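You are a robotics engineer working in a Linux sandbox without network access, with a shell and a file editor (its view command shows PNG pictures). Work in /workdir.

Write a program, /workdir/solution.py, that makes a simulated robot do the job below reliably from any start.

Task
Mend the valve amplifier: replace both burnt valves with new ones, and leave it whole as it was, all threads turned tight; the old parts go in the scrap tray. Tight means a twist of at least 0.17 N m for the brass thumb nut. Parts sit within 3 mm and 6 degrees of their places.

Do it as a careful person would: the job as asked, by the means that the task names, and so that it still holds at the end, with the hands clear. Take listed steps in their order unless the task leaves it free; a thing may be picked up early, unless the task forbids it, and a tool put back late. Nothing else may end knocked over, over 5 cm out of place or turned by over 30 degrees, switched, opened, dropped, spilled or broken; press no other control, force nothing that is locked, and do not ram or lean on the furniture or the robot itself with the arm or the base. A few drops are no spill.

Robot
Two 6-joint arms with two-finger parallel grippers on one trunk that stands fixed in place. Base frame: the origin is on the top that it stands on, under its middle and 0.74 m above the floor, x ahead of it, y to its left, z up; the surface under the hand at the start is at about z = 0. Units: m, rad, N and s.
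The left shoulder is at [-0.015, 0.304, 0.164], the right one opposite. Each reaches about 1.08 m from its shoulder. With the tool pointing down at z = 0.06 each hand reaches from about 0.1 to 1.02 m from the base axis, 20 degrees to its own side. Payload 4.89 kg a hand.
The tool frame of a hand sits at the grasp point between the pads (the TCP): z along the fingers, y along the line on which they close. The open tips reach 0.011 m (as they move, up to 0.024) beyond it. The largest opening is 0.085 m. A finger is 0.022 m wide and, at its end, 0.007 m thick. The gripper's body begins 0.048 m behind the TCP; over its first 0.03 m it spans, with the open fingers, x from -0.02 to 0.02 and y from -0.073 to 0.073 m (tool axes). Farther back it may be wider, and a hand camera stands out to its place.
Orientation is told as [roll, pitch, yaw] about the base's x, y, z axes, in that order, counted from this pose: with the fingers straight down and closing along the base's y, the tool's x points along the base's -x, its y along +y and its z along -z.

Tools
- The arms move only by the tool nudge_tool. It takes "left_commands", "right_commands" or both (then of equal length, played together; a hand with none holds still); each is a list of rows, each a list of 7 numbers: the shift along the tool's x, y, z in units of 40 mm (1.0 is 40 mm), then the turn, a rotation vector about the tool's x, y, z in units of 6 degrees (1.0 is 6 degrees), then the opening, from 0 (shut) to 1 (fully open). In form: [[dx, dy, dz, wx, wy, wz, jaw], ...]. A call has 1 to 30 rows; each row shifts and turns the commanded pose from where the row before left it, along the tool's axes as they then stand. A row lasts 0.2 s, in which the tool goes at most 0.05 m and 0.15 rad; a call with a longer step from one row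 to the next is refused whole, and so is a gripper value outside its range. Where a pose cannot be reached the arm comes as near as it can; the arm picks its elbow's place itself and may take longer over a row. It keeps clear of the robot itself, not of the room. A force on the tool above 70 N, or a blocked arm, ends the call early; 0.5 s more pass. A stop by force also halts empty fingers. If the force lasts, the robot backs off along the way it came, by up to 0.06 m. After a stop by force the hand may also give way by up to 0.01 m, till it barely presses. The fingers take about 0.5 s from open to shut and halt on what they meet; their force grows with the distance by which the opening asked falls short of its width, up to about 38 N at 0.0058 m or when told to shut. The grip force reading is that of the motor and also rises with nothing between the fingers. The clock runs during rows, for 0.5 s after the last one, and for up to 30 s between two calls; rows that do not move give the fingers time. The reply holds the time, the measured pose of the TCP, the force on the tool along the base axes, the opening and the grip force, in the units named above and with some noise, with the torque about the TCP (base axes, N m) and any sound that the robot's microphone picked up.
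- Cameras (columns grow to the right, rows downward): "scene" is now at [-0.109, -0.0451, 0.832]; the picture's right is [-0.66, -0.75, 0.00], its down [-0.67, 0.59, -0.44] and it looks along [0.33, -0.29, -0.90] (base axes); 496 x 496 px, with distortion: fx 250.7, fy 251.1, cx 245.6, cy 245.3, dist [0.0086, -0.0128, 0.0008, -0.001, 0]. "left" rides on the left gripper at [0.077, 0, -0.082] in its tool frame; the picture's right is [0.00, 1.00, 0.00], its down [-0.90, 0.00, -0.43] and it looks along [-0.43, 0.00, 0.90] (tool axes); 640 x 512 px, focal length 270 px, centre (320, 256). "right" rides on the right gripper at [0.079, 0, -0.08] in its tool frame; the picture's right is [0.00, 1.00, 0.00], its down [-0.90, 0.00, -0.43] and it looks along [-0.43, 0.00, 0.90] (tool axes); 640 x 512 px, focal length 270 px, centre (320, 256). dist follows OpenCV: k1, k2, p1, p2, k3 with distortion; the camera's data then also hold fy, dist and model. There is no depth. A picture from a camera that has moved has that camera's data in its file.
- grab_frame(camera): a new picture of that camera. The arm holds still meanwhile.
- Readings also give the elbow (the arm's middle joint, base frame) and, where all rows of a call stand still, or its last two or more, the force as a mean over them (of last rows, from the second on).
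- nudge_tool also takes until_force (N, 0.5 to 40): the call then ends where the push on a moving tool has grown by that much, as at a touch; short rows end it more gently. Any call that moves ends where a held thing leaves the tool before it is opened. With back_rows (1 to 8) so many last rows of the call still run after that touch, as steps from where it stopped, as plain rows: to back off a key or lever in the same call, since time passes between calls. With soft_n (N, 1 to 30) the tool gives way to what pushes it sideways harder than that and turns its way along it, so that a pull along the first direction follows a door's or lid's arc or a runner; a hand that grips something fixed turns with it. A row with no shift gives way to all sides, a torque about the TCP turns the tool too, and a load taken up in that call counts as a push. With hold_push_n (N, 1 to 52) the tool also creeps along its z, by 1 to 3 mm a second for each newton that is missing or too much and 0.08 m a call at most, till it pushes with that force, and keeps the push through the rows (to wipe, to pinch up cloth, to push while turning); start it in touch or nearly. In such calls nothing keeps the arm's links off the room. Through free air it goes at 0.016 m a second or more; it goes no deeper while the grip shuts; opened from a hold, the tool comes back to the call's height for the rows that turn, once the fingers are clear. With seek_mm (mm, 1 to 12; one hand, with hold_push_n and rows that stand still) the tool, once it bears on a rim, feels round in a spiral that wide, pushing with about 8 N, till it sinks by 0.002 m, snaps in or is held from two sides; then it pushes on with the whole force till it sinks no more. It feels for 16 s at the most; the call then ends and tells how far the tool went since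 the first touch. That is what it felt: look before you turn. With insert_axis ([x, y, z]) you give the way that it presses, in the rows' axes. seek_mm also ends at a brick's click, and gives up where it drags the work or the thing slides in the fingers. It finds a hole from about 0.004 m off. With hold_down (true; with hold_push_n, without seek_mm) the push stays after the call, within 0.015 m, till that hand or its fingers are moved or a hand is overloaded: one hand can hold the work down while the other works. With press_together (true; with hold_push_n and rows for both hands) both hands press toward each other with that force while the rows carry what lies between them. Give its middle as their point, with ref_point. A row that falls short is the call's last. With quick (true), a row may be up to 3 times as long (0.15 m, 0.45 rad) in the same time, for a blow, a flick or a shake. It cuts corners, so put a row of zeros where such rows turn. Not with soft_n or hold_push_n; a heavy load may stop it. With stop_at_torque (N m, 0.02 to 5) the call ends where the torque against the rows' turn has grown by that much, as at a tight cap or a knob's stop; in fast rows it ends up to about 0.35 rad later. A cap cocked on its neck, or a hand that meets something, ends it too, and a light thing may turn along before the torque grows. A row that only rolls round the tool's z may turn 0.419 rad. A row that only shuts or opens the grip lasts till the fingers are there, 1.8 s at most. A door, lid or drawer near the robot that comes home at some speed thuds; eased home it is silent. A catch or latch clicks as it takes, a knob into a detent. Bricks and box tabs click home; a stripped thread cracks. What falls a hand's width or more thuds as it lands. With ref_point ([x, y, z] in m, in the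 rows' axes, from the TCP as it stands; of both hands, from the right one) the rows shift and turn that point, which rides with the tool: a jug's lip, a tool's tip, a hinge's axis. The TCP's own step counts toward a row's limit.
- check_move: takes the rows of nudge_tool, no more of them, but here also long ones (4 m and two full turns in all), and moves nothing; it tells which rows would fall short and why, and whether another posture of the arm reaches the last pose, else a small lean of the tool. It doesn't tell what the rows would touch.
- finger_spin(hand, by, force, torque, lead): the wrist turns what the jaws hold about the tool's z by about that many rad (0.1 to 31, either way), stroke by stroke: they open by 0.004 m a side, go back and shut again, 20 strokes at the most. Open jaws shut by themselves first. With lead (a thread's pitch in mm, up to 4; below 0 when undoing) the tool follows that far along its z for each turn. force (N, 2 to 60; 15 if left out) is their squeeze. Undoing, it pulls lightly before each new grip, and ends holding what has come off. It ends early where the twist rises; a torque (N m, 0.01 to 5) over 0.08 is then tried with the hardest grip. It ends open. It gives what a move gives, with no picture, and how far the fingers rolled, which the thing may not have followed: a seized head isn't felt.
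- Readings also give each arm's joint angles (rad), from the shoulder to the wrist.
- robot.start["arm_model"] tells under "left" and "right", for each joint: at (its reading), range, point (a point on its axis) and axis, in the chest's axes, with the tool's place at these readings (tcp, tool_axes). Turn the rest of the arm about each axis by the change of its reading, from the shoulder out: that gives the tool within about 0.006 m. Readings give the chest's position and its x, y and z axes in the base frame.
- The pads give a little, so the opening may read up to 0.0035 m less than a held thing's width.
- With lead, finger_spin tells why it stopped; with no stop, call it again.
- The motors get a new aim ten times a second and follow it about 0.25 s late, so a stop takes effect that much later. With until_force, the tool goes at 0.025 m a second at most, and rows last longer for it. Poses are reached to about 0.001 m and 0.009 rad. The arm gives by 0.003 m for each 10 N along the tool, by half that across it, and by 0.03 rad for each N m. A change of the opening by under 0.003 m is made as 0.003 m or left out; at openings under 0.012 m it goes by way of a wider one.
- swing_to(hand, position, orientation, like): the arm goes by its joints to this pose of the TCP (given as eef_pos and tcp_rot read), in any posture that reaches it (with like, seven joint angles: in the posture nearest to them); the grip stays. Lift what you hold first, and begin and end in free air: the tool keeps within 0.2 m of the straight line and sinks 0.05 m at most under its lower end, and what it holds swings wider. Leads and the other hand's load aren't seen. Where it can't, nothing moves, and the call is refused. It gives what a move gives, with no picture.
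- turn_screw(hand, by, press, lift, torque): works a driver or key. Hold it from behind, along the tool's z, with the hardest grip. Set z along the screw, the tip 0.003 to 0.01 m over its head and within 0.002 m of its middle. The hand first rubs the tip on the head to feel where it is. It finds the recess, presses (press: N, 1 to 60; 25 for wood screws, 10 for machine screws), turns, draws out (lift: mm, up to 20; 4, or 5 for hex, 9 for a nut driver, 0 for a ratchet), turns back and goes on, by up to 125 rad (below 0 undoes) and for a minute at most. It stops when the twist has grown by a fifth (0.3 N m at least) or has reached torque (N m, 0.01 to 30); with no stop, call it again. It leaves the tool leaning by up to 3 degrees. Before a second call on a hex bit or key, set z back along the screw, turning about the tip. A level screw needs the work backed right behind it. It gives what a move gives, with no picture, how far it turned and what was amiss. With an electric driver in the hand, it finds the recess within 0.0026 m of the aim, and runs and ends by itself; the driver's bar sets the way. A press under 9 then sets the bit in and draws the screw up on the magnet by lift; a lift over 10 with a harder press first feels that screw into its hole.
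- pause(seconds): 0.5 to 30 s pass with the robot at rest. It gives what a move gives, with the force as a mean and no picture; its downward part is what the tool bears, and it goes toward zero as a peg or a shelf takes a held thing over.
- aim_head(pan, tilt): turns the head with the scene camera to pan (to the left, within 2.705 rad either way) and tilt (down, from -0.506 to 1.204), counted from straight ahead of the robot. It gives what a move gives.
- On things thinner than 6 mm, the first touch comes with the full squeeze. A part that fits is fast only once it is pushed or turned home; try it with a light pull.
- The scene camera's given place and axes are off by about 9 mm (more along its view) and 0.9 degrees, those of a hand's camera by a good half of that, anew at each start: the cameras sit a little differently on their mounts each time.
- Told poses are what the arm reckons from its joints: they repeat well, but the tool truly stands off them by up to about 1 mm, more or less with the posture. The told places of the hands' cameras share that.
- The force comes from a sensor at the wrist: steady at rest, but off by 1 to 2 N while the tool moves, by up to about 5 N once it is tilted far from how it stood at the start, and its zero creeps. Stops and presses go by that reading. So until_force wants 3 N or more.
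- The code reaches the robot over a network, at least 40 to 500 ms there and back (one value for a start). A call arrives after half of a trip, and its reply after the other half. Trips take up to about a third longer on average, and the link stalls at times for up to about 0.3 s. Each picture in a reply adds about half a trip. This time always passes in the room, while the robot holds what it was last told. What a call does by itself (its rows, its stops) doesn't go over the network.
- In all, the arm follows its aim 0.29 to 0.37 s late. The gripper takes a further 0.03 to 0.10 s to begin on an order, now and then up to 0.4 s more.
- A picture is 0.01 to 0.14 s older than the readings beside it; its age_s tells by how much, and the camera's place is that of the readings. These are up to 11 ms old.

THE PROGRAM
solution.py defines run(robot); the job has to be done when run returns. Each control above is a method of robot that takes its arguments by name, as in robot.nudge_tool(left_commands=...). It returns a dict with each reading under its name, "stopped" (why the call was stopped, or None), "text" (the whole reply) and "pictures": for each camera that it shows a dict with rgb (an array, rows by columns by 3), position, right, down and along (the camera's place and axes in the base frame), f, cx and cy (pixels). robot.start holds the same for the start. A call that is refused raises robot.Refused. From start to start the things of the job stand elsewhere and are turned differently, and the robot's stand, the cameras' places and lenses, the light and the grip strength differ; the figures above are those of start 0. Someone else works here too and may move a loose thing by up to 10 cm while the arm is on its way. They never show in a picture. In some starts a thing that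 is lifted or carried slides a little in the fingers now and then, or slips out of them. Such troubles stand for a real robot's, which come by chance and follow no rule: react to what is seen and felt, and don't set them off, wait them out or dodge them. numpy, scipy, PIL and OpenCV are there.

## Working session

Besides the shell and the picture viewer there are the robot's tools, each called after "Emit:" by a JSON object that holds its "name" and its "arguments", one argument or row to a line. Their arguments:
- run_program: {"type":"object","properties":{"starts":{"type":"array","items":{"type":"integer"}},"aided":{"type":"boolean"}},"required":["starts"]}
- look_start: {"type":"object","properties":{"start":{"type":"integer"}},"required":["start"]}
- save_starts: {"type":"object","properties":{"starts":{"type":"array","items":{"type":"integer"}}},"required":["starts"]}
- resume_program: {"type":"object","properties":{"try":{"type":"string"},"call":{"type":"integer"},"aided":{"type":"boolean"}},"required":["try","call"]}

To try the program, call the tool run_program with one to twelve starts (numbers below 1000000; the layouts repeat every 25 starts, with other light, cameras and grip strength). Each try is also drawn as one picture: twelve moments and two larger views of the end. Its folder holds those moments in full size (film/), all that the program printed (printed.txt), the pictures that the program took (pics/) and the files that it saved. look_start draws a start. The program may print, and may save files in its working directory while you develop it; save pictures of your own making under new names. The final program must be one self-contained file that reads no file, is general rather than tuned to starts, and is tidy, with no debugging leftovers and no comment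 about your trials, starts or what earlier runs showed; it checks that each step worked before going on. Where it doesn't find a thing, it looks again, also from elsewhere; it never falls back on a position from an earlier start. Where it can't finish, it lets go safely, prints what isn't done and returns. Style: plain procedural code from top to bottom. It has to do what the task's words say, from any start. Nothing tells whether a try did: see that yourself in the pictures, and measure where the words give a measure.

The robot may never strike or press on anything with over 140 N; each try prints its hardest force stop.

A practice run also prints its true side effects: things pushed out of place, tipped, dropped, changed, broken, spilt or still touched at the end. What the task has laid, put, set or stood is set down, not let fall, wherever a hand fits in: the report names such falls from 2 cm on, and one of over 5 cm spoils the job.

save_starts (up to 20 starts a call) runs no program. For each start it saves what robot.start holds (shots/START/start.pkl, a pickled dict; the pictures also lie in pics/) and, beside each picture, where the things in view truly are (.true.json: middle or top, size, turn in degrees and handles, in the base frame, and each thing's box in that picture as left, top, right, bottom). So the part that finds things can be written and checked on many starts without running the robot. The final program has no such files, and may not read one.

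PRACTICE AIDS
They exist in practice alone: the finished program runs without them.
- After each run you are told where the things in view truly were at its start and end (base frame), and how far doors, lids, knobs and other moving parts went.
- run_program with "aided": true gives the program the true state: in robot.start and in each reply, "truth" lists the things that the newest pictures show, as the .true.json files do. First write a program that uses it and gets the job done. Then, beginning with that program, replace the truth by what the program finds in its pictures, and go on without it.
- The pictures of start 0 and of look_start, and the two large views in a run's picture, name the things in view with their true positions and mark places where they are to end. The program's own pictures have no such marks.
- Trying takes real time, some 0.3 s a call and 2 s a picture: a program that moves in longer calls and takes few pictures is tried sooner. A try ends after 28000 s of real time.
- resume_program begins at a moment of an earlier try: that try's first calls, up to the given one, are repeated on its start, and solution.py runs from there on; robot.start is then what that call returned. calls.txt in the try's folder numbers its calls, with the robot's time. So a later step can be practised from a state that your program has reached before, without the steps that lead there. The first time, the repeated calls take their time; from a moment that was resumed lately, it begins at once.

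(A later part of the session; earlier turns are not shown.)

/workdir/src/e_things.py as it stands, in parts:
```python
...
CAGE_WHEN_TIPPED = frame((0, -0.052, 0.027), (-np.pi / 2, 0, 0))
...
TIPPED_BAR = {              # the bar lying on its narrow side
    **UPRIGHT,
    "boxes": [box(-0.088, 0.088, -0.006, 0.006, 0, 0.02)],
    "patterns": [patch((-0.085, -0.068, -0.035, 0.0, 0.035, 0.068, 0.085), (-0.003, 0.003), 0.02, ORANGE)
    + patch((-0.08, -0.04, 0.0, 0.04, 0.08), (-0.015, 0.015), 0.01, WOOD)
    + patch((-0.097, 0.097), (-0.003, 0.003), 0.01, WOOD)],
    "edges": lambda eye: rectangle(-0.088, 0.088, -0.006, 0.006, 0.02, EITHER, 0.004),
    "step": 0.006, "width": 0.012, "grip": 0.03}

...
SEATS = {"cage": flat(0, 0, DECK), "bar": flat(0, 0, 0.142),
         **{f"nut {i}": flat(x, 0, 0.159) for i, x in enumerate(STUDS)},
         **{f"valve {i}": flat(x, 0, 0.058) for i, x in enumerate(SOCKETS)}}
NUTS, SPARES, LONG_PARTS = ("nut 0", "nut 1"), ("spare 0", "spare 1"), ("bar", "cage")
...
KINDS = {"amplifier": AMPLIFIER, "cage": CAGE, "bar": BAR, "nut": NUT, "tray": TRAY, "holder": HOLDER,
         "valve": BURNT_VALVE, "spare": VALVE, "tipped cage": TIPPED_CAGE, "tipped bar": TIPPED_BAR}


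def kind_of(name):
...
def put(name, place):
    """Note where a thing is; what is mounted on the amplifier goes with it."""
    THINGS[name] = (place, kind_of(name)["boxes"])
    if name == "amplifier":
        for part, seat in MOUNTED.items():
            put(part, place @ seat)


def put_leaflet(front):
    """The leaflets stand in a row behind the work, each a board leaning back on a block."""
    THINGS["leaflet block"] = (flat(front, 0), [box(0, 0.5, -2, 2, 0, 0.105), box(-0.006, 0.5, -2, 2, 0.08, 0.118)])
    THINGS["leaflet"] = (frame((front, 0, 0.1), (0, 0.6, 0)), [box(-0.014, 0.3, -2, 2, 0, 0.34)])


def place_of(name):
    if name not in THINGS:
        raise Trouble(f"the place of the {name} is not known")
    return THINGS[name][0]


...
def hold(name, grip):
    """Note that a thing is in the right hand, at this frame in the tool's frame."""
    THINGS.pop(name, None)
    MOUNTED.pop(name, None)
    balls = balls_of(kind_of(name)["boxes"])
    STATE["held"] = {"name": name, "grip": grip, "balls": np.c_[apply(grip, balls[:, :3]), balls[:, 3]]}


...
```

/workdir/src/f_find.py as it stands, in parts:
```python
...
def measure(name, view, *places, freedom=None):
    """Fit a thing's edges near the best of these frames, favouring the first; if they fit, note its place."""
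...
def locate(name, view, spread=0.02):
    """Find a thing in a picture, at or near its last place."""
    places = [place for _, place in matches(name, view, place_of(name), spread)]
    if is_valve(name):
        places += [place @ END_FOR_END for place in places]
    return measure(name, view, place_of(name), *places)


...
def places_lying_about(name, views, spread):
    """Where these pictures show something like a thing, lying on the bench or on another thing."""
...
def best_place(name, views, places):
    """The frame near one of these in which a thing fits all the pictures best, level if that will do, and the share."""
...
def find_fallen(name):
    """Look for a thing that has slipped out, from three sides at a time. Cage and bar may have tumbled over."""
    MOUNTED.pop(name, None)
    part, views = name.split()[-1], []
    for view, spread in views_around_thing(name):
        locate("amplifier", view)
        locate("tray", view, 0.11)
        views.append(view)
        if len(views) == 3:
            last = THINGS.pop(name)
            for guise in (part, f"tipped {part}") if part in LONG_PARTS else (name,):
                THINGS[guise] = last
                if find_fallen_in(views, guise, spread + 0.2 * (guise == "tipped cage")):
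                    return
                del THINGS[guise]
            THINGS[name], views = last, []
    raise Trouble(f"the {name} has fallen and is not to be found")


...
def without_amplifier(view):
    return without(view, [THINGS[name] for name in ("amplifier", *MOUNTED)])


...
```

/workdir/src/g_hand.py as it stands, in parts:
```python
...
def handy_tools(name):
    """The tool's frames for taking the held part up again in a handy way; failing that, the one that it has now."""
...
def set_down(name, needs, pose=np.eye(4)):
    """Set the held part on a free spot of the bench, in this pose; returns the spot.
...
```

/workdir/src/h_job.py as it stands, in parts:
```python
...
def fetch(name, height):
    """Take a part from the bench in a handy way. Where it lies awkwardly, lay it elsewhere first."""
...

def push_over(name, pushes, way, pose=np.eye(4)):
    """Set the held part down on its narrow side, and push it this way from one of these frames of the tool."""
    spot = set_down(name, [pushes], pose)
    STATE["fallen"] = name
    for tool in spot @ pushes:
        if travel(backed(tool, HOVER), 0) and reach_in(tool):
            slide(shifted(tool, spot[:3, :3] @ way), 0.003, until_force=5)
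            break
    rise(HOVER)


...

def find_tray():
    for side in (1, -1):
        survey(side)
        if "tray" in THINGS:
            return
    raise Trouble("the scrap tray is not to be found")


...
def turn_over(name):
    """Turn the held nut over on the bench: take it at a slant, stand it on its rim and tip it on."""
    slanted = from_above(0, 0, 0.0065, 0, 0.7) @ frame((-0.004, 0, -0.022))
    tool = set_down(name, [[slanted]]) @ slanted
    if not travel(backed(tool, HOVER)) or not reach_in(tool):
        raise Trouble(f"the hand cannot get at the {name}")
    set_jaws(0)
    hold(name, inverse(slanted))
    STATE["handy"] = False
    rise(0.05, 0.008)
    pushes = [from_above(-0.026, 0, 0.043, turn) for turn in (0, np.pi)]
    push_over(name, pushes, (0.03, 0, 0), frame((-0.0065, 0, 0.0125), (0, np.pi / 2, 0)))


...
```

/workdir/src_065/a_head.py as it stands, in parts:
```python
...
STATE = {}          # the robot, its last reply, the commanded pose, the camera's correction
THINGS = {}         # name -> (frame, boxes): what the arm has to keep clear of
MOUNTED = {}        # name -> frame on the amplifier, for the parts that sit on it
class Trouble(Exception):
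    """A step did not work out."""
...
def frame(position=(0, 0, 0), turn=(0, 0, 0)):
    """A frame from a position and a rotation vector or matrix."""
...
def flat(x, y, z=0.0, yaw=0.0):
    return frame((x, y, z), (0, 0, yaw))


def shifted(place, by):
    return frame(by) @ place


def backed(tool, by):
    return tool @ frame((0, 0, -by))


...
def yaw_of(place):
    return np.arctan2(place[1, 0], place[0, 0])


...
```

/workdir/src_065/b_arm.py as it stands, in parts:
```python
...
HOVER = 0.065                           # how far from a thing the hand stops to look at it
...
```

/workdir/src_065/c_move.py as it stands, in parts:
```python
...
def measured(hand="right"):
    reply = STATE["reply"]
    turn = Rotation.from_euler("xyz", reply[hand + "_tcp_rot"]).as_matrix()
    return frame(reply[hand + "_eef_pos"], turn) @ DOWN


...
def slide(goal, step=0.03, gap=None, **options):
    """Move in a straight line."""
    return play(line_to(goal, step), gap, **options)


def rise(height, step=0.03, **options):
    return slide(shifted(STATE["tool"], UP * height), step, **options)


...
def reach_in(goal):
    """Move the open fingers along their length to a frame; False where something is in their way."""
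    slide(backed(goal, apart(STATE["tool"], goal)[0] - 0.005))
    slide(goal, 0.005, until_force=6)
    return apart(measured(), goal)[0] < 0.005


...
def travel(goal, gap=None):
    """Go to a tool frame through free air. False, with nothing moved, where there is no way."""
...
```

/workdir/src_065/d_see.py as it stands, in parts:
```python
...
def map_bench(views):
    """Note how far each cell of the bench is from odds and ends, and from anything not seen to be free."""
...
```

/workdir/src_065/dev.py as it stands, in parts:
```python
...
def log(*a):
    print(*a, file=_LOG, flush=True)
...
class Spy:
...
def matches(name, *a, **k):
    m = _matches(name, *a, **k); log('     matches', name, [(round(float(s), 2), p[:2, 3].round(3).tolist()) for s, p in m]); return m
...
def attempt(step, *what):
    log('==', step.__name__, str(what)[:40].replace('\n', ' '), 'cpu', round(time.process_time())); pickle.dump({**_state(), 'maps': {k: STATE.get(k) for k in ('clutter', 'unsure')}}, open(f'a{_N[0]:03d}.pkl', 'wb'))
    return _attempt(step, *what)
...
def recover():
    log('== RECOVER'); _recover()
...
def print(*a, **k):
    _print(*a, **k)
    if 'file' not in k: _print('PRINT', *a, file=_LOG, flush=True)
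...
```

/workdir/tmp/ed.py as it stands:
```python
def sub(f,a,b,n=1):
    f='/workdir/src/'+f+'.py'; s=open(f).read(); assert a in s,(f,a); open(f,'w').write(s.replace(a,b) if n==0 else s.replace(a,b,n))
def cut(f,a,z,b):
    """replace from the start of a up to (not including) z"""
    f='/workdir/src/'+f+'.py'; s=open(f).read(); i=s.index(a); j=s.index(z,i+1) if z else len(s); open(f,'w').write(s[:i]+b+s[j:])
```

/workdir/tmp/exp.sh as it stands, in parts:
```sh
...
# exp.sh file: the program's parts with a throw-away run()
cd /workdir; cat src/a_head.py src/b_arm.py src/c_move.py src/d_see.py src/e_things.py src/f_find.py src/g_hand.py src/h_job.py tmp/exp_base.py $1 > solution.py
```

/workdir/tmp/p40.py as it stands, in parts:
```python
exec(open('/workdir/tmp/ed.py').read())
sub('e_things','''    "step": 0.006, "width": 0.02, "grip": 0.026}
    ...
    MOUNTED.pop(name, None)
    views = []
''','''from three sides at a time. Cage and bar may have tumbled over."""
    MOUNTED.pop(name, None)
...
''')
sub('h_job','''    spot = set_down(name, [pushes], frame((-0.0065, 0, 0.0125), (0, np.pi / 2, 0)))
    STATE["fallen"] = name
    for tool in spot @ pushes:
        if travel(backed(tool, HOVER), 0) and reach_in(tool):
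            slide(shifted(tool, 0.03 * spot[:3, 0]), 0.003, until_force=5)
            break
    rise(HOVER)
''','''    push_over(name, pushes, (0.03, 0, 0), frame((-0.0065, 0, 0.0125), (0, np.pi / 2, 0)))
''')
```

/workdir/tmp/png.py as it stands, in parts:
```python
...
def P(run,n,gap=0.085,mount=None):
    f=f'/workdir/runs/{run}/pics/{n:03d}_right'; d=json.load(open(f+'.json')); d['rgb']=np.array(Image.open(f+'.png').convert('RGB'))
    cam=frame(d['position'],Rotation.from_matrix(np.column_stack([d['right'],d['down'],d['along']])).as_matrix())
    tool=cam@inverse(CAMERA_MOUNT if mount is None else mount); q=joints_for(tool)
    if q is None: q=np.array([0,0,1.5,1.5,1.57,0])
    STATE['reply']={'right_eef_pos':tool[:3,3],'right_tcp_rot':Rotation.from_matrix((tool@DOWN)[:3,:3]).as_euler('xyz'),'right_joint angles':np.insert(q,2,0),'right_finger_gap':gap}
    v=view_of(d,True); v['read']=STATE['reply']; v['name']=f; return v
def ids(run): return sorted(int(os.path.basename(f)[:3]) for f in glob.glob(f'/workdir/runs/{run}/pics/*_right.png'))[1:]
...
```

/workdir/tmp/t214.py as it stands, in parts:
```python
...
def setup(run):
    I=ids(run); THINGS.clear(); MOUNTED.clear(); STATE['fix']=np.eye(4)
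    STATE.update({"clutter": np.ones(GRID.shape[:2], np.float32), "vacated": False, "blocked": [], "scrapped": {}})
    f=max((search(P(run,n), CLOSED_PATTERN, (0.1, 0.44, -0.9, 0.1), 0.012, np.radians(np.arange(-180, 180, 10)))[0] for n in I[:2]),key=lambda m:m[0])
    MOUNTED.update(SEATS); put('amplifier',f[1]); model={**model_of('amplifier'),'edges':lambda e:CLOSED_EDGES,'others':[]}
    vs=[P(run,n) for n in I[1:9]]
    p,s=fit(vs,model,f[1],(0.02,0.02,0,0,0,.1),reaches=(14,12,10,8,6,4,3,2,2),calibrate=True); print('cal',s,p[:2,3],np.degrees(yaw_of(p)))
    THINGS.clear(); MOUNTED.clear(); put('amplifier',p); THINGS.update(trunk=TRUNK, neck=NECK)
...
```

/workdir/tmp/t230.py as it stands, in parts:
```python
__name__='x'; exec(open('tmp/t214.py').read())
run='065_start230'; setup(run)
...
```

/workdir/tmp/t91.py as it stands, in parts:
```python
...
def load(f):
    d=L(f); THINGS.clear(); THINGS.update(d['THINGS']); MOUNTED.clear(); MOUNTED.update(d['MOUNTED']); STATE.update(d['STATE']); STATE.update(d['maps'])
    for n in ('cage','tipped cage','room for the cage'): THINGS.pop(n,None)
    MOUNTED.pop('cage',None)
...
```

```bash
cd /workdir && cat > tmp/p41.py <<'E'
exec(open('/workdir/tmp/ed.py').read())
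sub('e_things','''    "step": 0.006, "width": 0.012, "grip": 0.03}''','''    "step": 0.006, "share": 0.66, "width": 0.012, "grip": 0.03}''')
sub('e_things','''"tipped bar": TIPPED_BAR}
''','''"tipped bar": TIPPED_BAR}
GUISES = {"cage": ("cage", "tipped cage"), "bar": ("tipped bar", "bar")}    # what a long part may be after a fall
''')
sub('f_find','''    part, views = name.split()[-1], []
''','''    views = []
''')
sub('f_find','''for guise in (part, f"tipped {part}") if part in LONG_PARTS else (name,):''','''for guise in GUISES.get(name.split()[-1], (name,)):''')
E
python tmp/p41.py; cat build.sh; cat src/dev.py; cat tmp/exp.sh; cat tmp/exp_base.py | head -60; ls tmp/e?.py; cat tmp/e7.py
```

```text
#!/bin/bash
cd /workdir
cat src/a_head.py src/b_arm.py src/c_move.py src/d_see.py src/e_things.py src/f_find.py src/g_hand.py src/h_job.py "$@" > solution.py
python3 -m py_compile solution.py && wc -l solution.py


# ---------------------------------------------------------------- DEV ONLY
import pickle, time, sys, traceback
np.set_printoptions(precision=4, suppress=True, linewidth=250)
_LOG = open('log.txt', 'w'); _N = [0, 0]
def log(*a):
    print(*a, file=_LOG, flush=True)
def brief(r, h='right'):
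    ex = {k: v for k, v in r.items() if not k.startswith(('left', 'right', 'chest', 'head', 'stop')) and k not in ('text', 'pictures', 'truth', 'clock', 'arm_model') and v}
    return f"t={r['clock']:.1f} {h[0]} p={r[h+'_eef_pos']} rpy={r[h+'_tcp_rot']} F={r[h+'_contact_force']} gap={r[h+'_finger_gap']} {(r['stopped'] or '')[:200]} {ex or ''}"
def _stack():
    f = sys._getframe(2); names = []
    while f and f.f_code.co_name not in ('run', '_run', 'get_ready', 'open_amplifier', 'swap_valves', 'close_amplifier'):
        if not f.f_code.co_name.startswith(('<', '_', 'attempt', 'play')): names.append(f.f_code.co_name)
        f = f.f_back
    return '/'.join(names[::-1])
def _state():
    return {'THINGS': dict(THINGS), 'MOUNTED': dict(MOUNTED), 'STATE': {k: v for k, v in STATE.items() if k not in ('robot', 'reply', 'dev', 'first view', 'bench views', 'clutter', 'unsure')}}
class Spy:
    def __init__(s, robot):
        s.r = robot; s.start = robot.start; s.Refused = robot.Refused
    def __getattr__(s, name):
        def call(**k):
            _N[0] += 1; where = _stack()
            try: r = getattr(s.r, name)(**k)
            except s.Refused as e:
                log(_N[0], where, name, 'REFUSED', e); raise
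            odd = [l for l in r['text'].split('\n') if 'leant' in l or 'out of reach' in l or 'touch' in l and 'first touch' not in l and not l.startswith('stopped')]
            if odd and name != 'check_move': log('   ODD', odd); _print(_N[0], where, str(odd)[:170])
            if name == 'check_move':
                if 'short' in r['text']: log(_N[0], where, 'CHECK', r['text'][:200])
            elif name == 'grab_frame':
                _N[1] += 1; cam = k['camera']
                d = dict(r['pictures'][cam]); d['truth'] = r.get('truth'); d.update(_state()); d['where'] = where
                d['read'] = {a: v for a, v in STATE['reply'].items() if a not in ('pictures', 'text', 'truth')}
                pickle.dump(d, open(f'v{_N[1]:03d}_{cam}.pkl', 'wb')); log(_N[0], where, f'PICTURE v{_N[1]:03d}'); STATE['truth'] = r.get('truth')
            else:
                rows = k.get('right_commands') or k.get('left_commands') or []
                log(_N[0], where, name[:6], len(rows), {a: v for a, v in k.items() if 'commands' not in a} or '', brief(r, 'left' if 'left_commands' in k else 'right'))
                if r.get('heard') and r['heard'] not in ('pop', 'snap'): print(f"{_N[0]} {where} heard {r['heard']}"[:150])
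            pickle.dump({**_state(), 'maps': {k: STATE.get(k) for k in ('clutter', 'unsure')} if name == 'grab_frame' else None}, open(f's{_N[0]:03d}.pkl', 'wb')) if name == 'grab_frame' else None
            return r
        return call
_fit = fit
def fit(views, model, place, *a, **k):
    now, share = _fit(views, model, place, *a, **k); d = inverse(place) @ now
    log('     fit', _stack(), f'share {share:.2f} n {len(STATE["dev"][1]) if "dev" in STATE else 0} moved mm', (d[:3, 3] * 1e3).round(1), 'deg', np.degrees(turn_of(d)).round(1), 'at', now[:3, 3], round(np.degrees(yaw_of(now)), 1))
    return now, share
_matches = matches
def matches(name, *a, **k):
    m = _matches(name, *a, **k); log('     matches', name, [(round(float(s), 2), p[:2, 3].round(3).tolist()) for s, p in m]); return m
_attempt = attempt
def attempt(step, *what):
    log('==', step.__name__, str(what)[:40].replace('\n', ' '), 'cpu', round(time.process_time())); pickle.dump({**_state(), 'maps': {k: STATE.get(k) for k in ('clutter', 'unsure')}}, open(f'a{_N[0]:03d}.pkl', 'wb'))
    return _attempt(step, *what)
_recover = recover
def recover():
    log('== RECOVER'); _recover()
_print = print
def print(*a, **k):
    _print(*a, **k)
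    if 'file' not in k: _print('PRINT', *a, file=_LOG, flush=True)
_run = run
def run(robot):
    try: _run(Spy(robot))
    except Exception:
        log(traceback.format_exc()); print('EXC', traceback.format_exc().splitlines()[-1])
    log('END cpu', round(time.process_time()))
#!/bin/bash
# exp.sh file: the program's parts with a throw-away run()
cd /workdir; cat src/a_head.py src/b_arm.py src/c_move.py src/d_see.py src/e_things.py src/f_find.py src/g_hand.py src/h_job.py tmp/exp_base.py $1 > solution.py

np.set_printoptions(precision=4, suppress=True, linewidth=250)
def B(tag=''):
    r=STATE['reply']; ex = {k: v for k, v in r.items() if not k.startswith(('left', 'right', 'chest', 'head', 'stop')) and k not in ('text', 'pictures', 'truth', 'clock', 'arm_model') and v}
    print(tag, f"t={r['clock']:.1f} p={r['right_eef_pos']} rpy={r['right_tcp_rot']} F={r['right_contact_force']} T={r['right_ft_torque']} gap={r['right_finger_gap']} {(r['stopped'] or '')[:230]} {ex or ''}")
def TT(word):
    r=STATE['robot'].grab_frame(camera='right'); p=measured()[:3,3]
    for t in r['truth']:
        if word in t['name'] and 'centre' in t and np.linalg.norm(t['centre']-p)<0.1: print('   true',t['name'],t['centre'],t['yaw'],t['tilt'])
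def go(robot,gap=0):
    STATE.update({"robot": robot, "reply": robot.start, "gap": gap, "held": None, "left holds": None, "fix": np.eye(4)}); STATE['tool']=measured(); B('start')
tmp/e1.py
tmp/e2.py
tmp/e3.py
tmp/e4.py
tmp/e5.py
tmp/e6.py
tmp/e7.py
tmp/ed.py
def run(robot):
    import pickle
    go(robot,0.04); print([l for l in robot.start['text'].split('\n') if 'allow' in l or 'leant' in l])
    T=measured()
    for gap in (0.025,0.033,0.04):
      for sg in (1,-1):
        r=robot.check_move(right_commands=rows_through(T,[rolled(T,sg*.1*(i+1)) for i in range(29)],gap)); print(gap,sg,r['text'][:200])
    rise(0.1); travel0=from_above(.3,-.3,.3,0); slide(travel0); T=measured()
    rng=np.random.default_rng(0); STATE['clutter']=np.ones(GRID.shape[:2],np.float32); out=[]
    while len(out)<260:
        a=rng.uniform(-1.2,1.2); r=rng.uniform(.15,.33)
        G=from_above(FOOT[0]+r*np.cos(a),FOOT[1]+r*np.sin(a),rng.uniform(.03,.25),rng.uniform(-3.14,3.14),rng.choice([0,0,rng.uniform(-1.2,1.2)]))
        q=joints_for(G)
        if q is None: continue
        c=clearance(q,0.04,low=True)[0]
        if not -0.012<c<0.035: continue
        path=find_path(joints_for(T),q,0.04) if c>0.004 else [joints_for(T),q]
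        if path is None or len(path)>2: continue
        fr=skeleton(np.linspace(path[0],q,31)[1:])[0]
        try: t=robot.check_move(right_commands=rows_through(T,list(fr),0.04))['text']
        except robot.Refused as e: continue
        out.append((np.linspace(path[0],q,31)[1:],t))
    pickle.dump(out,open('chk.pkl','wb'))
```

```bash
cd /workdir && ls -t *.sh *.py tmp/*.sh | head -20; ls runs | tail -70 | tr '\n' ' '; grep -l "pickle.load" runs/*/solution.py | tail -3; grep -n "pickle.load" -B6 -A14 $(grep -l "pickle.load" runs/*/solution.py | tail -1) | cut -c1-220 | tail -50
```

```text
final_065.py
solution.py
final_063.py
final_059.py
tmp/exp.sh
tmp/lg.sh
build.sh
ex7.py
ex8.py
ex6.py
ex5.py
lib0.py
ex4.py
ex3.py
ex2.py
ex1.py
046_start29 047_start55 047_start60 047_start62 047_start64 048_start65 048_start66 048_start68 049_start69 049_start71 049_start72 050_start66 050_start73 050_start74 051_start40 051_start41 051_start43 051_start44 051_start46 052_start44 053_start44 054_start44 055_start44 056_start44 057_start44 058_start76 058_start81 058_start83 058_start94 058_start95 059_start200 059_start201 059_start202 059_start203 059_start204 059_start205 059_start206 059_start207 059_start208 059_start209 059_start210 059_start211 060_start204 061_start204 062_start204 063_start212 063_start213 063_start214 063_start215 063_start216 063_start217 063_start218 063_start219 063_start220 063_start221 063_start222 063_start223 064_start214 065_start214 065_start220 065_start224 065_start225 065_start226 065_start227 065_start228 065_start229 065_start230 065_start231 065_start232 065_start233 runs/060_start204/solution.py
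runs/061_start204/solution.py
runs/062_start204/solution.py
2377-
2378-
2379-# ---------------------------------------------------------------- DEV: go on from a logged moment
2380-def run(robot):
2381-    import importlib
2382-    spec = {}; exec(open('/workdir/tmp/res_spec.py').read(), globals(), spec)
2383:    d = pickle.load(open(spec['PKL'], 'rb'))
2384-    robot = Spy(Slippery(robot))
2385-    THINGS.update(d['THINGS']); MOUNTED.update(d['MOUNTED']); STATE.update(d['STATE']); STATE.update(d['maps'])
2386-    STATE.update({'robot': robot, 'reply': robot.start, 'bench views': []}); put_leaflet(THINGS['leaflet'][0][0, 3]); INJECT.update(spec['INJ'])
2387-    try: spec['go']()
2388-    except Exception:
2389-        log(traceback.format_exc()); print('EXC', traceback.format_exc().splitlines()[-1])
```

```bash
cd /workdir && cat > tmp/mk214.py <<'E'
__name__='x'; exec(open('tmp/t214.py').read())
run='065_start214'; setup(run); I=ids(run); MOUNTED.update(SEATS); put('amplifier',place_of('amplifier')); put_leaflet(0.44)
vs=[P(run,n) for n in I[1:13]]
STATE['bench views']=[without_amplifier(v) for v in vs[:3]+vs[8:12]]
for name,around in (('tray',flat(.3,-.28)),('holder',flat(.3,-.75))):
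    found=[(*m,v) for v in vs for m in matches(name,v,around,.22,1)]
    for _,p,v in sorted(found,key=lambda m:-m[0]):
        if measure(name,v,p): break
    print(name,place_of(name)[:2,3])
map_bench(STATE['bench views'])
for n in ('bar','cage','nut 0','nut 1'): MOUNTED.pop(n); THINGS.pop(n)
views=[P(run,n,0.0) for n in (400,406,410)]
print('amp',locate('amplifier',P(run,391,0),.05),place_of('amplifier')[:2,3], 'tray',locate('tray',views[1],.1),place_of('tray')[:2,3])
for name,at in (('cage',(.17,-.03)),('nut 0',(.41,-.32)),('nut 1',(.41,-.35))):
    put(name,flat(*at)); place,share=best_place(name,views,places_lying_about(name,views,.1)); put(name,place); print(name,share,place[:3,3],np.degrees(yaw_of(place)))
STATE['scrapped']={'valve 0':np.eye(4),'valve 1':np.eye(4)}
pickle.dump({'THINGS':dict(THINGS),'MOUNTED':dict(MOUNTED),'STATE':{k:v for k,v in STATE.items() if k in('fix','vacated','blocked','scrapped','margin')},'maps':{k:STATE[k] for k in('clutter','unsure')}},open('tmp/s214.pkl','wb'))
E
python tmp/mk214.py
cat > tmp/res214.py <<'E'


def run(robot):
    d = pickle.load(open('/workdir/tmp/s214.pkl', 'rb'))
    robot = Spy(robot)
    THINGS.update(d['THINGS']); MOUNTED.update(d['MOUNTED']); STATE.update(d['STATE']); STATE.update(d['maps'])
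    STATE.update({'robot': robot, 'reply': robot.start, 'bench views': [], 'held': None, 'left holds': None, 'gap': 0.0, 'turned': 0.0, 'way home': np.eye(4)})
    STATE['tool'] = measured()
    try:
        put('bar', flat(*measured()[:2, 3])); STATE['fallen'] = 'bar'
        recover()
        attempt(refit, "bar", 0.06, 0.029)
    except Exception:
        log(traceback.format_exc()); print('EXC', traceback.format_exc().splitlines()[-1])
E
./build.sh src/dev.py tmp/res214.py
```

```text
cal 0.9278650378126818 [ 0.3264 -0.5331] -92.20787983391058
tray [ 0.2977 -0.2839]
holder [ 0.2662 -0.7232]
amp True [ 0.3245 -0.5351] tray True [ 0.2977 -0.2816]
cage 0.6744868035190615 [ 0.174  -0.0807  0.    ] -90.00974025604086
nut 0 1.0 [ 0.4096 -0.3639  0.    ] 0.016980865234016033
nut 1 1.0 [ 0.4194 -0.3049  0.    ] 0.1593405613938345
2392 solution.py
```

Emit:
{"name": "resume_program", "arguments": {
  "try": "065_start214",
  "call": 322
}}

```text
start 214: the program ran to its end; ended at 1618 s after 291 calls; force stops 0; side effects: none; picture: runs/066_start214/film.png
truly, at the start (base frame, m): valve amplifier middle [0.354, -0.534, 0.086], turned -92.0 degrees; valve cage middle [0.326, -0.533, 0.117], turned -92.0 degrees; valve middle [0.151, -0.759, 0.015], turned -75.0 degrees; valve middle [0.328, -0.795, 0.015], turned -66.0 degrees; brass thumb nut middle [0.329, -0.456, 0.165], turned -92.0 degrees; brass thumb nut middle [0.323, -0.611, 0.165], turned -92.0 degrees; burnt valve middle [0.328, -0.49, 0.099], turned -92.0 degrees; burnt valve middle [0.325, -0.577, 0.099], turned -92.0 degrees; scrap tray top [0.298, -0.283, 0.004], turned -90.0 degrees; blue mini plug middle [0.321, -0.925, 0.006], turned 90.0 degrees; white mini plug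 middle [0.321, -0.885, 0.006], turned 90.0 degrees; blue mini plug middle [0.321, -0.965, 0.006], turned 90.0 degrees; white mini plug middle [0.321, -0.845, 0.006], turned 90.0 degrees; green mini plug middle [0.321, -1.005, 0.006], turned 90.0 degrees; reel platter middle [0.361, -0.085, 0.006], turned -90.0 degrees; tape machine knob middle [0.421, -0.115, 0.009], turned -90.0 degrees
truly, at the end (base frame, m): valve amplifier middle [0.354, -0.534, 0.086], turned -92.0 degrees; valve retainer bar middle [0.135, -0.66, 0.01], turned 45.0 degrees; valve cage middle [0.12, -0.082, 0.062], turned -90.0 degrees; valve middle [0.327, -0.489, 0.099], turned 88.0 degrees; brass thumb nut middle [0.411, -0.363, 0.007], turned -102.0 degrees; brass thumb nut middle [0.42, -0.304, 0.007], turned -16.0 degrees; burnt valve middle [0.26, -0.28, 0.019], turned 4.0 degrees; scrap tray top [0.298, -0.283, 0.004], turned -90.0 degrees; valve holder middle [0.267, -0.724, 0.011], turned -92.0 degrees; white mini plug middle [0.321, -0.845, 0.006], turned 90.0 degrees; white mini plug middle [0.321, -0.885, 0.006], turned 90.0 degrees; blue mini plug middle [0.321, -0.925, 0.006], turned 90.0 degrees; blue mini plug middle [0.321, -0.965, 0.006], turned 90.0 degrees; white synth lead middle [0.439, -0.865, 0.002]; green mini plug middle [0.321, -1.005, 0.006], turned 90.0 degrees; scrap tray middle [0.298, -0.283, 0.016], turned -90.0 degrees
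refit: the bar still lies on its side
refit: the bar still lies on its side
refit: the bar still lies on its side
refit: the bar still lies on its side
refit: the bar still lies on its side
refit: the bar still lies on its side
refit: the bar still lies on its side
EXC <run_path>.Trouble: refit failed again and again
```

```bash
cd /workdir; grep -v "fit \|matches" runs/066_start214/log.txt | sed -n 14,75p | cut -c1-260; grep "best_place" runs/066_start214/log.txt | grep "share \(1.00\|0.9\)" | awk '{print $(NF-4),$(NF-3),$(NF-2),$(NF-1),$NF}' | uniq | head -0; grep "push_over/slide" runs/066_start214/log.txt | cut -c1-250
```

```text
17 refit/fetch/take/set_upright/take/close_in/approach/look PICTURE v004
18 refit/fetch/take/set_upright/take/close_in/reach_in/slide nudge_ 1  t=1048.6 r p=[0.3322, -0.1697, 0.0897] rpy=[-0.003, 0.005, -0.059] F=[0.1, 0.5, -0.4] gap=0.028  
19 refit/fetch/take/set_upright/take/close_in/reach_in/slide nudge_ 12 {'until_force': 6} t=1051.9 r p=[0.3324, -0.1695, 0.0297] rpy=[0.002, 0.0, -0.051] F=[-0.5, 0.8, -0.4] gap=0.028  
20 refit/fetch/take/set_upright/take/set_jaws nudge_ 1  t=1053.2 r p=[0.3324, -0.1695, 0.0299] rpy=[0.002, 0.0, -0.051] F=[0.1, 0.8, -0.2] gap=0.012  
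21 refit/fetch/take/set_upright/take/rise/slide nudge_ 7  t=1055.5 r p=[0.3325, -0.1696, 0.0502] rpy=[0.002, 0.0, -0.051] F=[0.3, 0.4, -1.8] gap=0.012  
22 refit/fetch/take/set_upright/take/rise/slide nudge_ 4  t=1057.1 r p=[0.3326, -0.1704, 0.0905] rpy=[0.002, 0.0, -0.051] F=[0.3, 0.5, -1.7] gap=0.012  
24 refit/fetch/take/set_upright/push_over/set_down/carry/travel nudge_ 30  t=1065.8 r p=[0.3689, -0.4523, 0.2477] rpy=[0.005, -0.002, 1.945] F=[0.7, 1.0, -1.6] gap=0.012  
25 refit/fetch/take/set_upright/push_over/set_down/carry/travel nudge_ 19  t=1070.5 r p=[0.1393, -0.6675, 0.0689] rpy=[0.0, 0.0, 0.78] F=[-0.1, 1.1, -0.2] gap=0.012  
26 refit/fetch/take/set_upright/push_over/set_down/look nudge_ 2  t=1071.8 r p=[0.1394, -0.6674, 0.069] rpy=[0.002, -0.002, 0.782] F=[0.1, 1.0, -0.5] gap=0.012  
27 refit/fetch/take/set_upright/push_over/set_down/look PICTURE v005
28 refit/fetch/take/set_upright/push_over/set_down/lower/rise/slide nudge_ 7 {'until_force': 6} t=1074.7 r p=[0.1391, -0.6674, 0.0352] rpy=[0.002, -0.002, 0.782] F=[0.3, 0.5, -0.5] gap=0.012  
29 refit/fetch/take/set_upright/push_over/set_down/lower/rise/slide nudge_ 18 {'until_force': 4} t=1077.0 r p=[0.1392, -0.6676, 0.03] rpy=[0.002, -0.004, 0.782] F=[0.1, 1.1, 0.1] gap=0.012 stopped in row 8 (right hand): the force on the tool changed by as much
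30 refit/fetch/take/set_upright/push_over/set_down/release/set_jaws nudge_ 1  t=1078.3 r p=[0.1392, -0.6675, 0.03] rpy=[0.002, -0.004, 0.782] F=[0.0, 0.8, -0.5] gap=0.0288  
31 refit/fetch/take/set_upright/push_over/set_down/release/slide nudge_ 6  t=1080.4 r p=[0.1395, -0.6673, 0.095] rpy=[0.0, -0.004, 0.782] F=[0.5, 0.3, -1.4] gap=0.0288  
33 refit/fetch/take/set_upright/push_over/travel nudge_ 1  t=1082.4 r p=[0.1536, -0.6812, 0.101] rpy=[-0.004, 0.007, 0.791] F=[-0.1, 1.0, -0.8] gap=0.0  
34 refit/fetch/take/set_upright/push_over/reach_in/slide nudge_ 1  t=1083.5 r p=[0.1522, -0.6811, 0.0968] rpy=[0.004, -0.003, 0.78] F=[0.1, 0.6, -0.5] gap=0.0  
35 refit/fetch/take/set_upright/push_over/reach_in/slide nudge_ 13 {'until_force': 6} t=1086.9 r p=[0.1522, -0.681, 0.0368] rpy=[-0.002, 0.005, 0.782] F=[0.1, 1.3, -0.5] gap=0.0  
36 refit/fetch/take/set_upright/push_over/slide nudge_ 9 {'until_force': 5} t=1089.6 r p=[0.1372, -0.6668, 0.0472] rpy=[0.002, -0.005, 0.791] F=[0.5, 0.4, -0.9] gap=0.0  
37 refit/fetch/take/set_upright/push_over/rise/slide nudge_ 3  t=1091.1 r p=[0.1371, -0.6655, 0.112] rpy=[-0.002, 0.0, 0.791] F=[0.4, 0.1, -1.1] gap=0.0  
== RECOVER
38 refit/fetch/take/set_upright/recover/recover/rise/slide nudge_ 5  t=1093.0 r p=[0.1375, -0.6656, 0.1626] rpy=[-0.002, -0.002, 0.789] F=[-0.2, 0.2, -1.1] gap=0.0  
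40 refit/fetch/take/set_upright/recover/recover/find_fallen/views_around_thing/views_of/travel nudge_ 19  t=1098.0 r p=[0.1459, -0.6882, 0.2101] rpy=[0.0, 0.003, -1.262] F=[0.4, 0.8, -0.8] gap=0.0  
41 refit/fetch/take/set_upright/recover/recover/find_fallen/views_around_thing/views_of/look nudge_ 2  t=1099.3 r p=[0.1459, -0.6882, 0.2101] rpy=[0.0, 0.003, -1.26] F=[0.4, 0.8, -1.0] gap=0.0  
42 refit/fetch/take/set_upright/recover/recover/find_fallen/views_around_thing/views_of/look PICTURE v006
44 refit/fetch/take/set_upright/recover/recover/find_fallen/views_around_thing/views_of/travel nudge_ 12  t=1104.0 r p=[0.1228, -0.6776, 0.2094] rpy=[0.002, 0.003, -2.661] F=[0.4, 0.0, -0.7] gap=0.0  
45 refit/fetch/take/set_upright/recover/recover/find_fallen/views_around_thing/views_of/look nudge_ 2  t=1105.2 r p=[0.1228, -0.6776, 0.2095] rpy=[0.002, 0.003, -2.66] F=[0.5, 0.1, -0.8] gap=0.0  
46 refit/fetch/take/set_upright/recover/recover/find_fallen/views_around_thing/views_of/look PICTURE v007
48 refit/fetch/take/set_upright/recover/recover/find_fallen/views_around_thing/views_of/travel nudge_ 23  t=1111.8 r p=[0.1596, -0.6654, 0.2092] rpy=[-0.004, 0.004, 0.142] F=[0.0, 0.4, -0.8] gap=0.0  
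49 refit/fetch/take/set_upright/recover/recover/find_fallen/views_around_thing/views_of/look nudge_ 2  t=1113.1 r p=[0.1596, -0.6654, 0.2092] rpy=[-0.004, 0.004, 0.14] F=[-0.1, 0.3, -1.2] gap=0.0  
50 refit/fetch/take/set_upright/recover/recover/find_fallen/views_around_thing/views_of/look PICTURE v008
PRINT refit: the bar still lies on its side
== RECOVER
51 recover/recover/rise/slide nudge_ 5  t=1125.2 r p=[0.1596, -0.6652, 0.2594] rpy=[-0.004, 0.004, 0.14] F=[0.4, 0.8, -1.0] gap=0.0  
53 refit/fetch/take/set_upright/take/close_in/approach/hover_at/travel nudge_ 21  t=1130.7 r p=[0.1367, -0.6637, 0.095] rpy=[-0.005, 0.004, -2.358] F=[0.2, 0.4, -0.5] gap=0.028  
54 refit/fetch/take/set_upright/take/close_in/approach/look nudge_ 2  t=1132.0 r p=[0.1369, -0.6637, 0.095] rpy=[-0.005, 0.004, -2.356] F=[0.2, 0.2, -0.2] gap=0.028  
55 refit/fetch/take/set_upright/take/close_in/approach/look PICTURE v009
56 refit/fetch/take/set_upright/take/close_in/reach_in/slide nudge_ 1  t=1134.5 r p=[0.136, -0.6644, 0.0907] rpy=[0.004, 0.003, -2.357] F=[-0.2, 0.5, -0.7] gap=0.028  
57 refit/fetch/take/set_upright/take/close_in/reach_in/slide nudge_ 13 {'until_force': 6} t=1137.9 r p=[0.1356, -0.6638, 0.03] rpy=[0.0, -0.004, -2.356] F=[0.3, 0.5, -0.5] gap=0.028  
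58 refit/fetch/take/set_upright/take/set_jaws nudge_ 1  t=1139.2 r p=[0.1355, -0.6638, 0.0301] rpy=[0.0, -0.004, -2.356] F=[0.7, 0.5, -0.2] gap=0.012  
59 refit/fetch/take/set_upright/take/rise/slide nudge_ 7  t=1141.5 r p=[0.1356, -0.6639, 0.0506] rpy=[0.0, -0.004, -2.356] F=[-0.2, 0.4, -1.8] gap=0.012  
60 refit/fetch/take/set_upright/take/rise/slide nudge_ 4  t=1143.2 r p=[0.1358, -0.6639, 0.0909] rpy=[0.0, -0.004, -2.356] F=[-0.1, 0.4, -1.4] gap=0.012  
62 refit/fetch/take/set_upright/push_over/set_down/carry/travel nudge_ 3  t=1145.6 r p=[0.1404, -0.6629, 0.0702] rpy=[-0.003, -0.002, -2.62] F=[0.1, 0.2, -0.9] gap=0.012  
63 refit/fetch/take/set_upright/push_over/set_down/look nudge_ 2  t=1146.9 r p=[0.1404, -0.6628, 0.0702] rpy=[-0.003, -0.002, -2.618] F=[-0.3, 0.4, -0.5] gap=0.012  
64 refit/fetch/take/set_upright/push_over/set_down/look PICTURE v010
65 refit/fetch/take/set_upright/push_over/set_down/lower/rise/slide nudge_ 7 {'until_force': 6} t=1149.8 r p=[0.14, -0.6633, 0.0369] rpy=[-0.003, -0.002, -2.618] F=[-0.2, 0.4, -1.1] gap=0.012  
66 refit/fetch/take/set_upright/push_over/set_down/lower/rise/slide nudge_ 18 {'until_force': 4} t=1152.4 r p=[0.1399, -0.6628, 0.0301] rpy=[-0.003, -0.004, -2.618] F=[0.0, 0.4, -0.9] gap=0.012 stopped in row 9 (right hand): the force on the tool changed by as
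67 refit/fetch/take/set_upright/push_over/set_down/release/set_jaws nudge_ 1  t=1153.7 r p=[0.1399, -0.6628, 0.03] rpy=[-0.003, -0.002, -2.618] F=[0.1, 0.4, -0.5] gap=0.0288  
68 refit/fetch/take/set_upright/push_over/set_down/release/slide nudge_ 6  t=1155.8 r p=[0.14, -0.6627, 0.0949] rpy=[-0.003, -0.004, -2.618] F=[0.3, 0.1, -1.2] gap=0.0288  
70 refit/fetch/take/set_upright/push_over/travel nudge_ 27  t=1162.4 r p=[0.1485, -0.6785, 0.1012] rpy=[0.003, -0.005, 0.517] F=[0.1, 0.7, -0.6] gap=0.0  
71 refit/fetch/take/set_upright/push_over/reach_in/slide nudge_ 1  t=1163.5 r p=[0.1485, -0.6784, 0.0963] rpy=[0.003, -0.007, 0.524] F=[0.0, 0.0, -0.3] gap=0.0  
72 refit/fetch/take/set_upright/push_over/reach_in/slide nudge_ 12 {'until_force': 6} t=1166.8 r p=[0.1491, -0.6788, 0.0363] rpy=[-0.005, 0.0, 0.523] F=[0.1, -0.2, -0.3] gap=0.0  
73 refit/fetch/take/set_upright/push_over/slide nudge_ 9 {'until_force': 5} t=1169.5 r p=[0.138, -0.6595, 0.047] rpy=[0.0, 0.002, 0.524] F=[0.5, 0.1, -1.2] gap=0.0  
74 refit/fetch/take/set_upright/push_over/rise/slide nudge_ 3  t=1170.9 r p=[0.1378, -0.6588, 0.1114] rpy=[0.0, 0.002, 0.524] F=[0.4, 0.7, -0.9] gap=0.0  
== RECOVER
75 refit/fetch/take/set_upright/recover/recover/rise/slide nudge_ 5  t=1172.8 r p=[0.138, -0.6587, 0.1622] rpy=[0.0, 0.002, 0.524] F=[0.2, 0.2, -1.0] gap=0.0  
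77 refit/fetch/take/set_upright/recover/recover/find_fallen/views_around_thing/views_of/travel nudge_ 16  t=1177.2 r p=[0.1461, -0.6822, 0.2103] rpy=[0.0, 0.002, -1.253] F=[-0.2, 0.4, -1.4] gap=0.0  
78 refit/fetch/take/set_upright/recover/recover/find_fallen/views_around_thing/views_of/look nudge_ 2  t=1178.5 r p=[0.1461, -0.6822, 0.2103] rpy=[0.0, 0.002, -1.253] F=[-0.4, 0.3, -1.3] gap=0.0  
79 refit/fetch/take/set_upright/recover/recover/find_fallen/views_around_thing/views_of/look PICTURE v011
81 refit/fetch/take/set_upright/recover/recover/find_fallen/views_around_thing/views_of/travel nudge_ 12  t=1183.1 r p=[0.1227, -0.672, 0.2106] rpy=[0.003, 0.002, -2.658] F=[0.3, -0.1, -0.7] gap=0.0  
82 refit/fetch/take/set_upright/recover/recover/find_fallen/views_around_thing/views_of/look nudge_ 2  t=1184.4 r p=[0.1227, -0.672, 0.2106] rpy=[0.003, 0.002, -2.657] F=[0.1, -0.1, -0.6] gap=0.0  
83 refit/fetch/take/set_upright/recover/recover/find_fallen/views_around_thing/views_of/look PICTURE v012
85 refit/fetch/take/set_upright/recover/recover/find_fallen/views_around_thing/views_of/travel nudge_ 23  t=1191.0 r p=[0.16, -0.66, 0.2103] rpy=[-0.002, -0.002, 0.147] F=[0.0, 0.3, -0.6] gap=0.0  
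36 refit/fetch/take/set_upright/push_over/slide nudge_ 9 {'until_force': 5} t=1089.6 r p=[0.1372, -0.6668, 0.0472] rpy=[0.002, -0.005, 0.791] F=[0.5, 0.4, -0.9] gap=0.0  
73 refit/fetch/take/set_upright/push_over/slide nudge_ 9 {'until_force': 5} t=1169.5 r p=[0.138, -0.6595, 0.047] rpy=[0.0, 0.002, 0.524] F=[0.5, 0.1, -1.2] gap=0.0  
129 refit/fetch/take/set_upright/push_over/slide nudge_ 9 {'until_force': 5} t=1274.5 r p=[0.1389, -0.6586, 0.047] rpy=[0.0, 0.002, 0.258] F=[0.2, 0.0, -1.0] gap=0.0  
166 refit/fetch/take/set_upright/push_over/slide nudge_ 9 {'until_force': 5} t=1352.8 r p=[0.1391, -0.6586, 0.0471] rpy=[0.002, 0.002, 0.264] F=[0.2, -0.5, -1.2] gap=0.0  
203 refit/fetch/take/set_upright/push_over/slide nudge_ 9 {'until_force': 5} t=1432.1 r p=[0.147, -0.6604, 0.0471] rpy=[0.003, -0.002, 0.787] F=[1.0, 0.0, -1.5] gap=0.0  
240 refit/fetch/take/set_upright/push_over/slide nudge_ 9 {'until_force': 5} t=1512.9 r p=[0.1375, -0.6594, 0.0478] rpy=[0.0, 0.0, 0.524] F=[0.8, -0.1, -1.1] gap=0.0  
277 refit/fetch/take/set_upright/push_over/slide nudge_ 9 {'until_force': 5} t=1593.5 r p=[0.1379, -0.6607, 0.0474] rpy=[0.0, 0.0, 0.786] F=[0.5, 0.1, -0.8] gap=0.0  
```

```bash
cd /workdir && cat > tmp/p42.py <<'E'
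exec(open('/workdir/tmp/ed.py').read())
sub('e_things','''"width": 0.012, "grip": 0.03}''','''"width": 0.012, "grip": 0.036}''')
cut('h_job','def push_over(','def find_tray():','''def on_edge(y, roll):
    """The pose of a part that is rolled about the edge of its foot at y."""
    return frame((0, y, 0), (-roll, 0, 0)) @ frame((0, -y, 0))


def set_upright(name):
    """Take the tipped cage or bar, and set it on an edge at such a slant that it rights itself."""
    fetch(f"tipped {name}", 0.13)
    STATE["handy"] = False
    if name == "cage":
        hold("cage", STATE["held"]["grip"] @ CAGE_WHEN_TIPPED)
        set_down("cage", [handy_tools("cage")], on_edge(0.027, 0.28))
    else:
        set_down("tipped bar", [flat(0, 0.016) @ handy_tools("tipped bar")], on_edge(0.006, 0.68))
    STATE["fallen"] = name if name in THINGS else f"tipped {name}"
    recover()
    if name not in THINGS:
        raise Trouble(f"the {name} still lies on its side")


''')
sub('h_job','''    push_over(name, pushes, (0.03, 0, 0), frame((-0.0065, 0, 0.0125), (0, np.pi / 2, 0)))
''','''    spot = set_down(name, [pushes], frame((-0.0065, 0, 0.0125), (0, np.pi / 2, 0)))
    STATE["fallen"] = name
    for tool in spot @ pushes:
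        if travel(backed(tool, HOVER), 0) and reach_in(tool):
            slide(shifted(tool, 0.03 * spot[:3, 0]), 0.003, until_force=5)
            break
    rise(HOVER)
''')
sub('h_job','''on_edge(0.027, 0.28))
''','''on_edge(0.027, 0.28))
        STATE["fallen"] = "cage"
''')
sub('h_job','''    STATE["fallen"] = name if name in THINGS else f"tipped {name}"
''','''        STATE["fallen"] = "tipped bar"
''')
E
python tmp/p42.py
sed -i 's/^        put(.bar., flat.*$/        put("tipped bar", flat(0.3327, -0.1703, 0, -0.055)); STATE["fallen"] = None/; s/^        attempt(refit, "bar".*$/        take("bar", 0.05); print("held", holding(), STATE["handy"], reading("finger_gap"))/' tmp/res214.py; cat tmp/res214.py; ./build.sh src/dev.py tmp/res214.py
```

```text
def run(robot):
    d = pickle.load(open('/workdir/tmp/s214.pkl', 'rb'))
    robot = Spy(robot)
    THINGS.update(d['THINGS']); MOUNTED.update(d['MOUNTED']); STATE.update(d['STATE']); STATE.update(d['maps'])
    STATE.update({'robot': robot, 'reply': robot.start, 'bench views': [], 'held': None, 'left holds': None, 'gap': 0.0, 'turned': 0.0, 'way home': np.eye(4)})
    STATE['tool'] = measured()
    try:
        put("tipped bar", flat(0.3327, -0.1703, 0, -0.055)); STATE["fallen"] = None
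        recover()
        take("bar", 0.05); print("held", holding(), STATE["handy"], reading("finger_gap"))
    except Exception:
        log(traceback.format_exc()); print('EXC', traceback.format_exc().splitlines()[-1])
2392 solution.py
```

Emit:
{"name": "resume_program", "arguments": {
  "try": "065_start214",
  "call": 322
}}

```text
start 214: the program ran to its end; ended at 1012 s after 9 calls; force stops 0; side effects: none; picture: runs/067_start214/film.png
truly, at the start (base frame, m): valve amplifier middle [0.354, -0.534, 0.086], turned -92.0 degrees; valve cage middle [0.326, -0.533, 0.117], turned -92.0 degrees; valve middle [0.151, -0.759, 0.015], turned -75.0 degrees; valve middle [0.328, -0.795, 0.015], turned -66.0 degrees; brass thumb nut middle [0.329, -0.456, 0.165], turned -92.0 degrees; brass thumb nut middle [0.323, -0.611, 0.165], turned -92.0 degrees; burnt valve middle [0.328, -0.49, 0.099], turned -92.0 degrees; burnt valve middle [0.325, -0.577, 0.099], turned -92.0 degrees; scrap tray top [0.298, -0.283, 0.004], turned -90.0 degrees; blue mini plug middle [0.321, -0.925, 0.006], turned 90.0 degrees; white mini plug middle [0.321, -0.885, 0.006], turned 90.0 degrees; blue mini plug middle [0.321, -0.965, 0.006], turned 90.0 degrees; white mini plug middle [0.321, -0.845, 0.006], turned 90.0 degrees; green mini plug middle [0.321, -1.005, 0.006], turned 90.0 degrees; reel platter middle [0.361, -0.085, 0.006], turned -90.0 degrees; tape machine knob middle [0.421, -0.115, 0.009], turned -90.0 degrees
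truly, at the end (base frame, m): valve amplifier middle [0.354, -0.534, 0.086], turned -92.0 degrees; valve retainer bar middle [0.333, -0.17, 0.01], turned -3.0 degrees; valve cage middle [0.12, -0.082, 0.062], turned -90.0 degrees; valve middle [0.327, -0.489, 0.099], turned 88.0 degrees; valve middle [0.326, -0.533, 0.099], turned -92.0 degrees; brass thumb nut middle [0.411, -0.363, 0.007], turned -102.0 degrees; brass thumb nut middle [0.42, -0.304, 0.007], turned -16.0 degrees; burnt valve middle [0.26, -0.28, 0.019], turned 4.0 degrees; burnt valve middle [0.313, -0.292, 0.019], turned -14.0 degrees; scrap tray top [0.298, -0.283, 0.004], turned -90.0 degrees; reel platter middle [0.361, -0.085, 0.006], turned -90.0 degrees; tape machine knob middle [0.301, -0.085, 0.009], turned -90.0 degrees; tape machine knob middle [0.421, -0.115, 0.009], turned -90.0 degrees; scrap tray middle [0.298, -0.283, 0.016], turned -90.0 degrees; roller cap middle [0.246, -0.07, 0.006], turned -90.0 degrees; reel nut middle [0.361, -0.015, 0.007], turned -90.0 degrees
EXC <run_path>.Trouble: the tipped bar has slipped out of the fingers
```

```bash
cd /workdir && cut -c1-240 runs/067_start214/log.txt | head -16
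```

```text
== RECOVER
1 recover/recover/rise/slide nudge_ 5  t=1000.7 r p=[0.3309, -0.1729, 0.1767] rpy=[-0.002, 0.0, -0.276] F=[0.6, 0.2, -1.3] gap=0.0  
3 take/set_upright/fetch/take/close_in/approach/hover_at/travel nudge_ 3  t=1002.6 r p=[0.3331, -0.17, 0.101] rpy=[0.0, -0.002, -0.058] F=[0.2, 0.2, -0.2] gap=0.028  
4 take/set_upright/fetch/take/close_in/approach/look nudge_ 2  t=1003.8 r p=[0.3328, -0.1701, 0.1011] rpy=[0.0, -0.003, -0.058] F=[0.2, 0.5, -0.2] gap=0.028  
5 take/set_upright/fetch/take/close_in/approach/look PICTURE v001
     matches tipped bar [(0.77, [0.338, -0.17]), (0.49, [0.312, -0.193])]
     fit take/set_upright/fetch/take/close_in/approach/locate/measure share 0.98 n 0 moved mm [0.  0.3 0. ] deg [ 0.  0. -0.] at [ 0.3327 -0.17    0.    ] -3.2
     fit take/set_upright/fetch/take/close_in/approach/locate/measure share 0.98 n 0 moved mm [-5.1  0.3  0. ] deg [ 0.   0.  -0.5] at [ 0.3328 -0.17    0.    ] -3.2
     fit take/set_upright/fetch/take/close_in/approach/locate/measure share 0.21 n 0 moved mm [1.3 3.5 0. ] deg [ 0.   0.  -0.1] at [ 0.3109 -0.1898  0.    ] 39.8
6 take/set_upright/fetch/take/close_in/reach_in/slide nudge_ 1  t=1006.0 r p=[0.3332, -0.1701, 0.0959] rpy=[0.0, -0.002, -0.058] F=[0.4, 0.6, 0.3] gap=0.028  
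7 take/set_upright/fetch/take/close_in/reach_in/slide nudge_ 12 {'until_force': 6} t=1009.3 r p=[0.3328, -0.17, 0.0353] rpy=[0.0, -0.002, -0.049] F=[0.0, 0.5, -0.5] gap=0.028  
8 take/set_upright/fetch/take/set_jaws nudge_ 1  t=1010.6 r p=[0.3328, -0.17, 0.0353] rpy=[0.0, -0.002, -0.049] F=[0.2, 0.4, -0.2] gap=0.012  
9 take/set_upright/fetch/take/rise/slide nudge_ 7  t=1012.2 r p=[0.3328, -0.17, 0.0496] rpy=[0.002, -0.003, -0.049] F=[0.1, 0.4, -0.7] gap=0.0 stopped in row 5 (right hand): the held thing left the tool; the commanded pose is now the measur
Traceback (most recent call last):
  File "solution.py", line 2390, in run
    take("bar", 0.05); print("held", holding(), STATE["handy"], reading("finger_gap"))
```

```bash
cd /workdir && sed -i 's/"width": 0.012, "grip": 0.036}/"width": 0.012, "grip": 0.0335}/' src/e_things.py && sed -i 's/on_edge(0.006, 0.68)/on_edge(0.006, 0.65)/' src/h_job.py && sed -i 's/^        take("bar", 0.05); /        globals()["MARGINS"] = MARGINS[:2]; attempt(take, "bar", 0.05); /' tmp/res214.py && ./build.sh src/dev.py tmp/res214.py
```

```text
2392 solution.py
```

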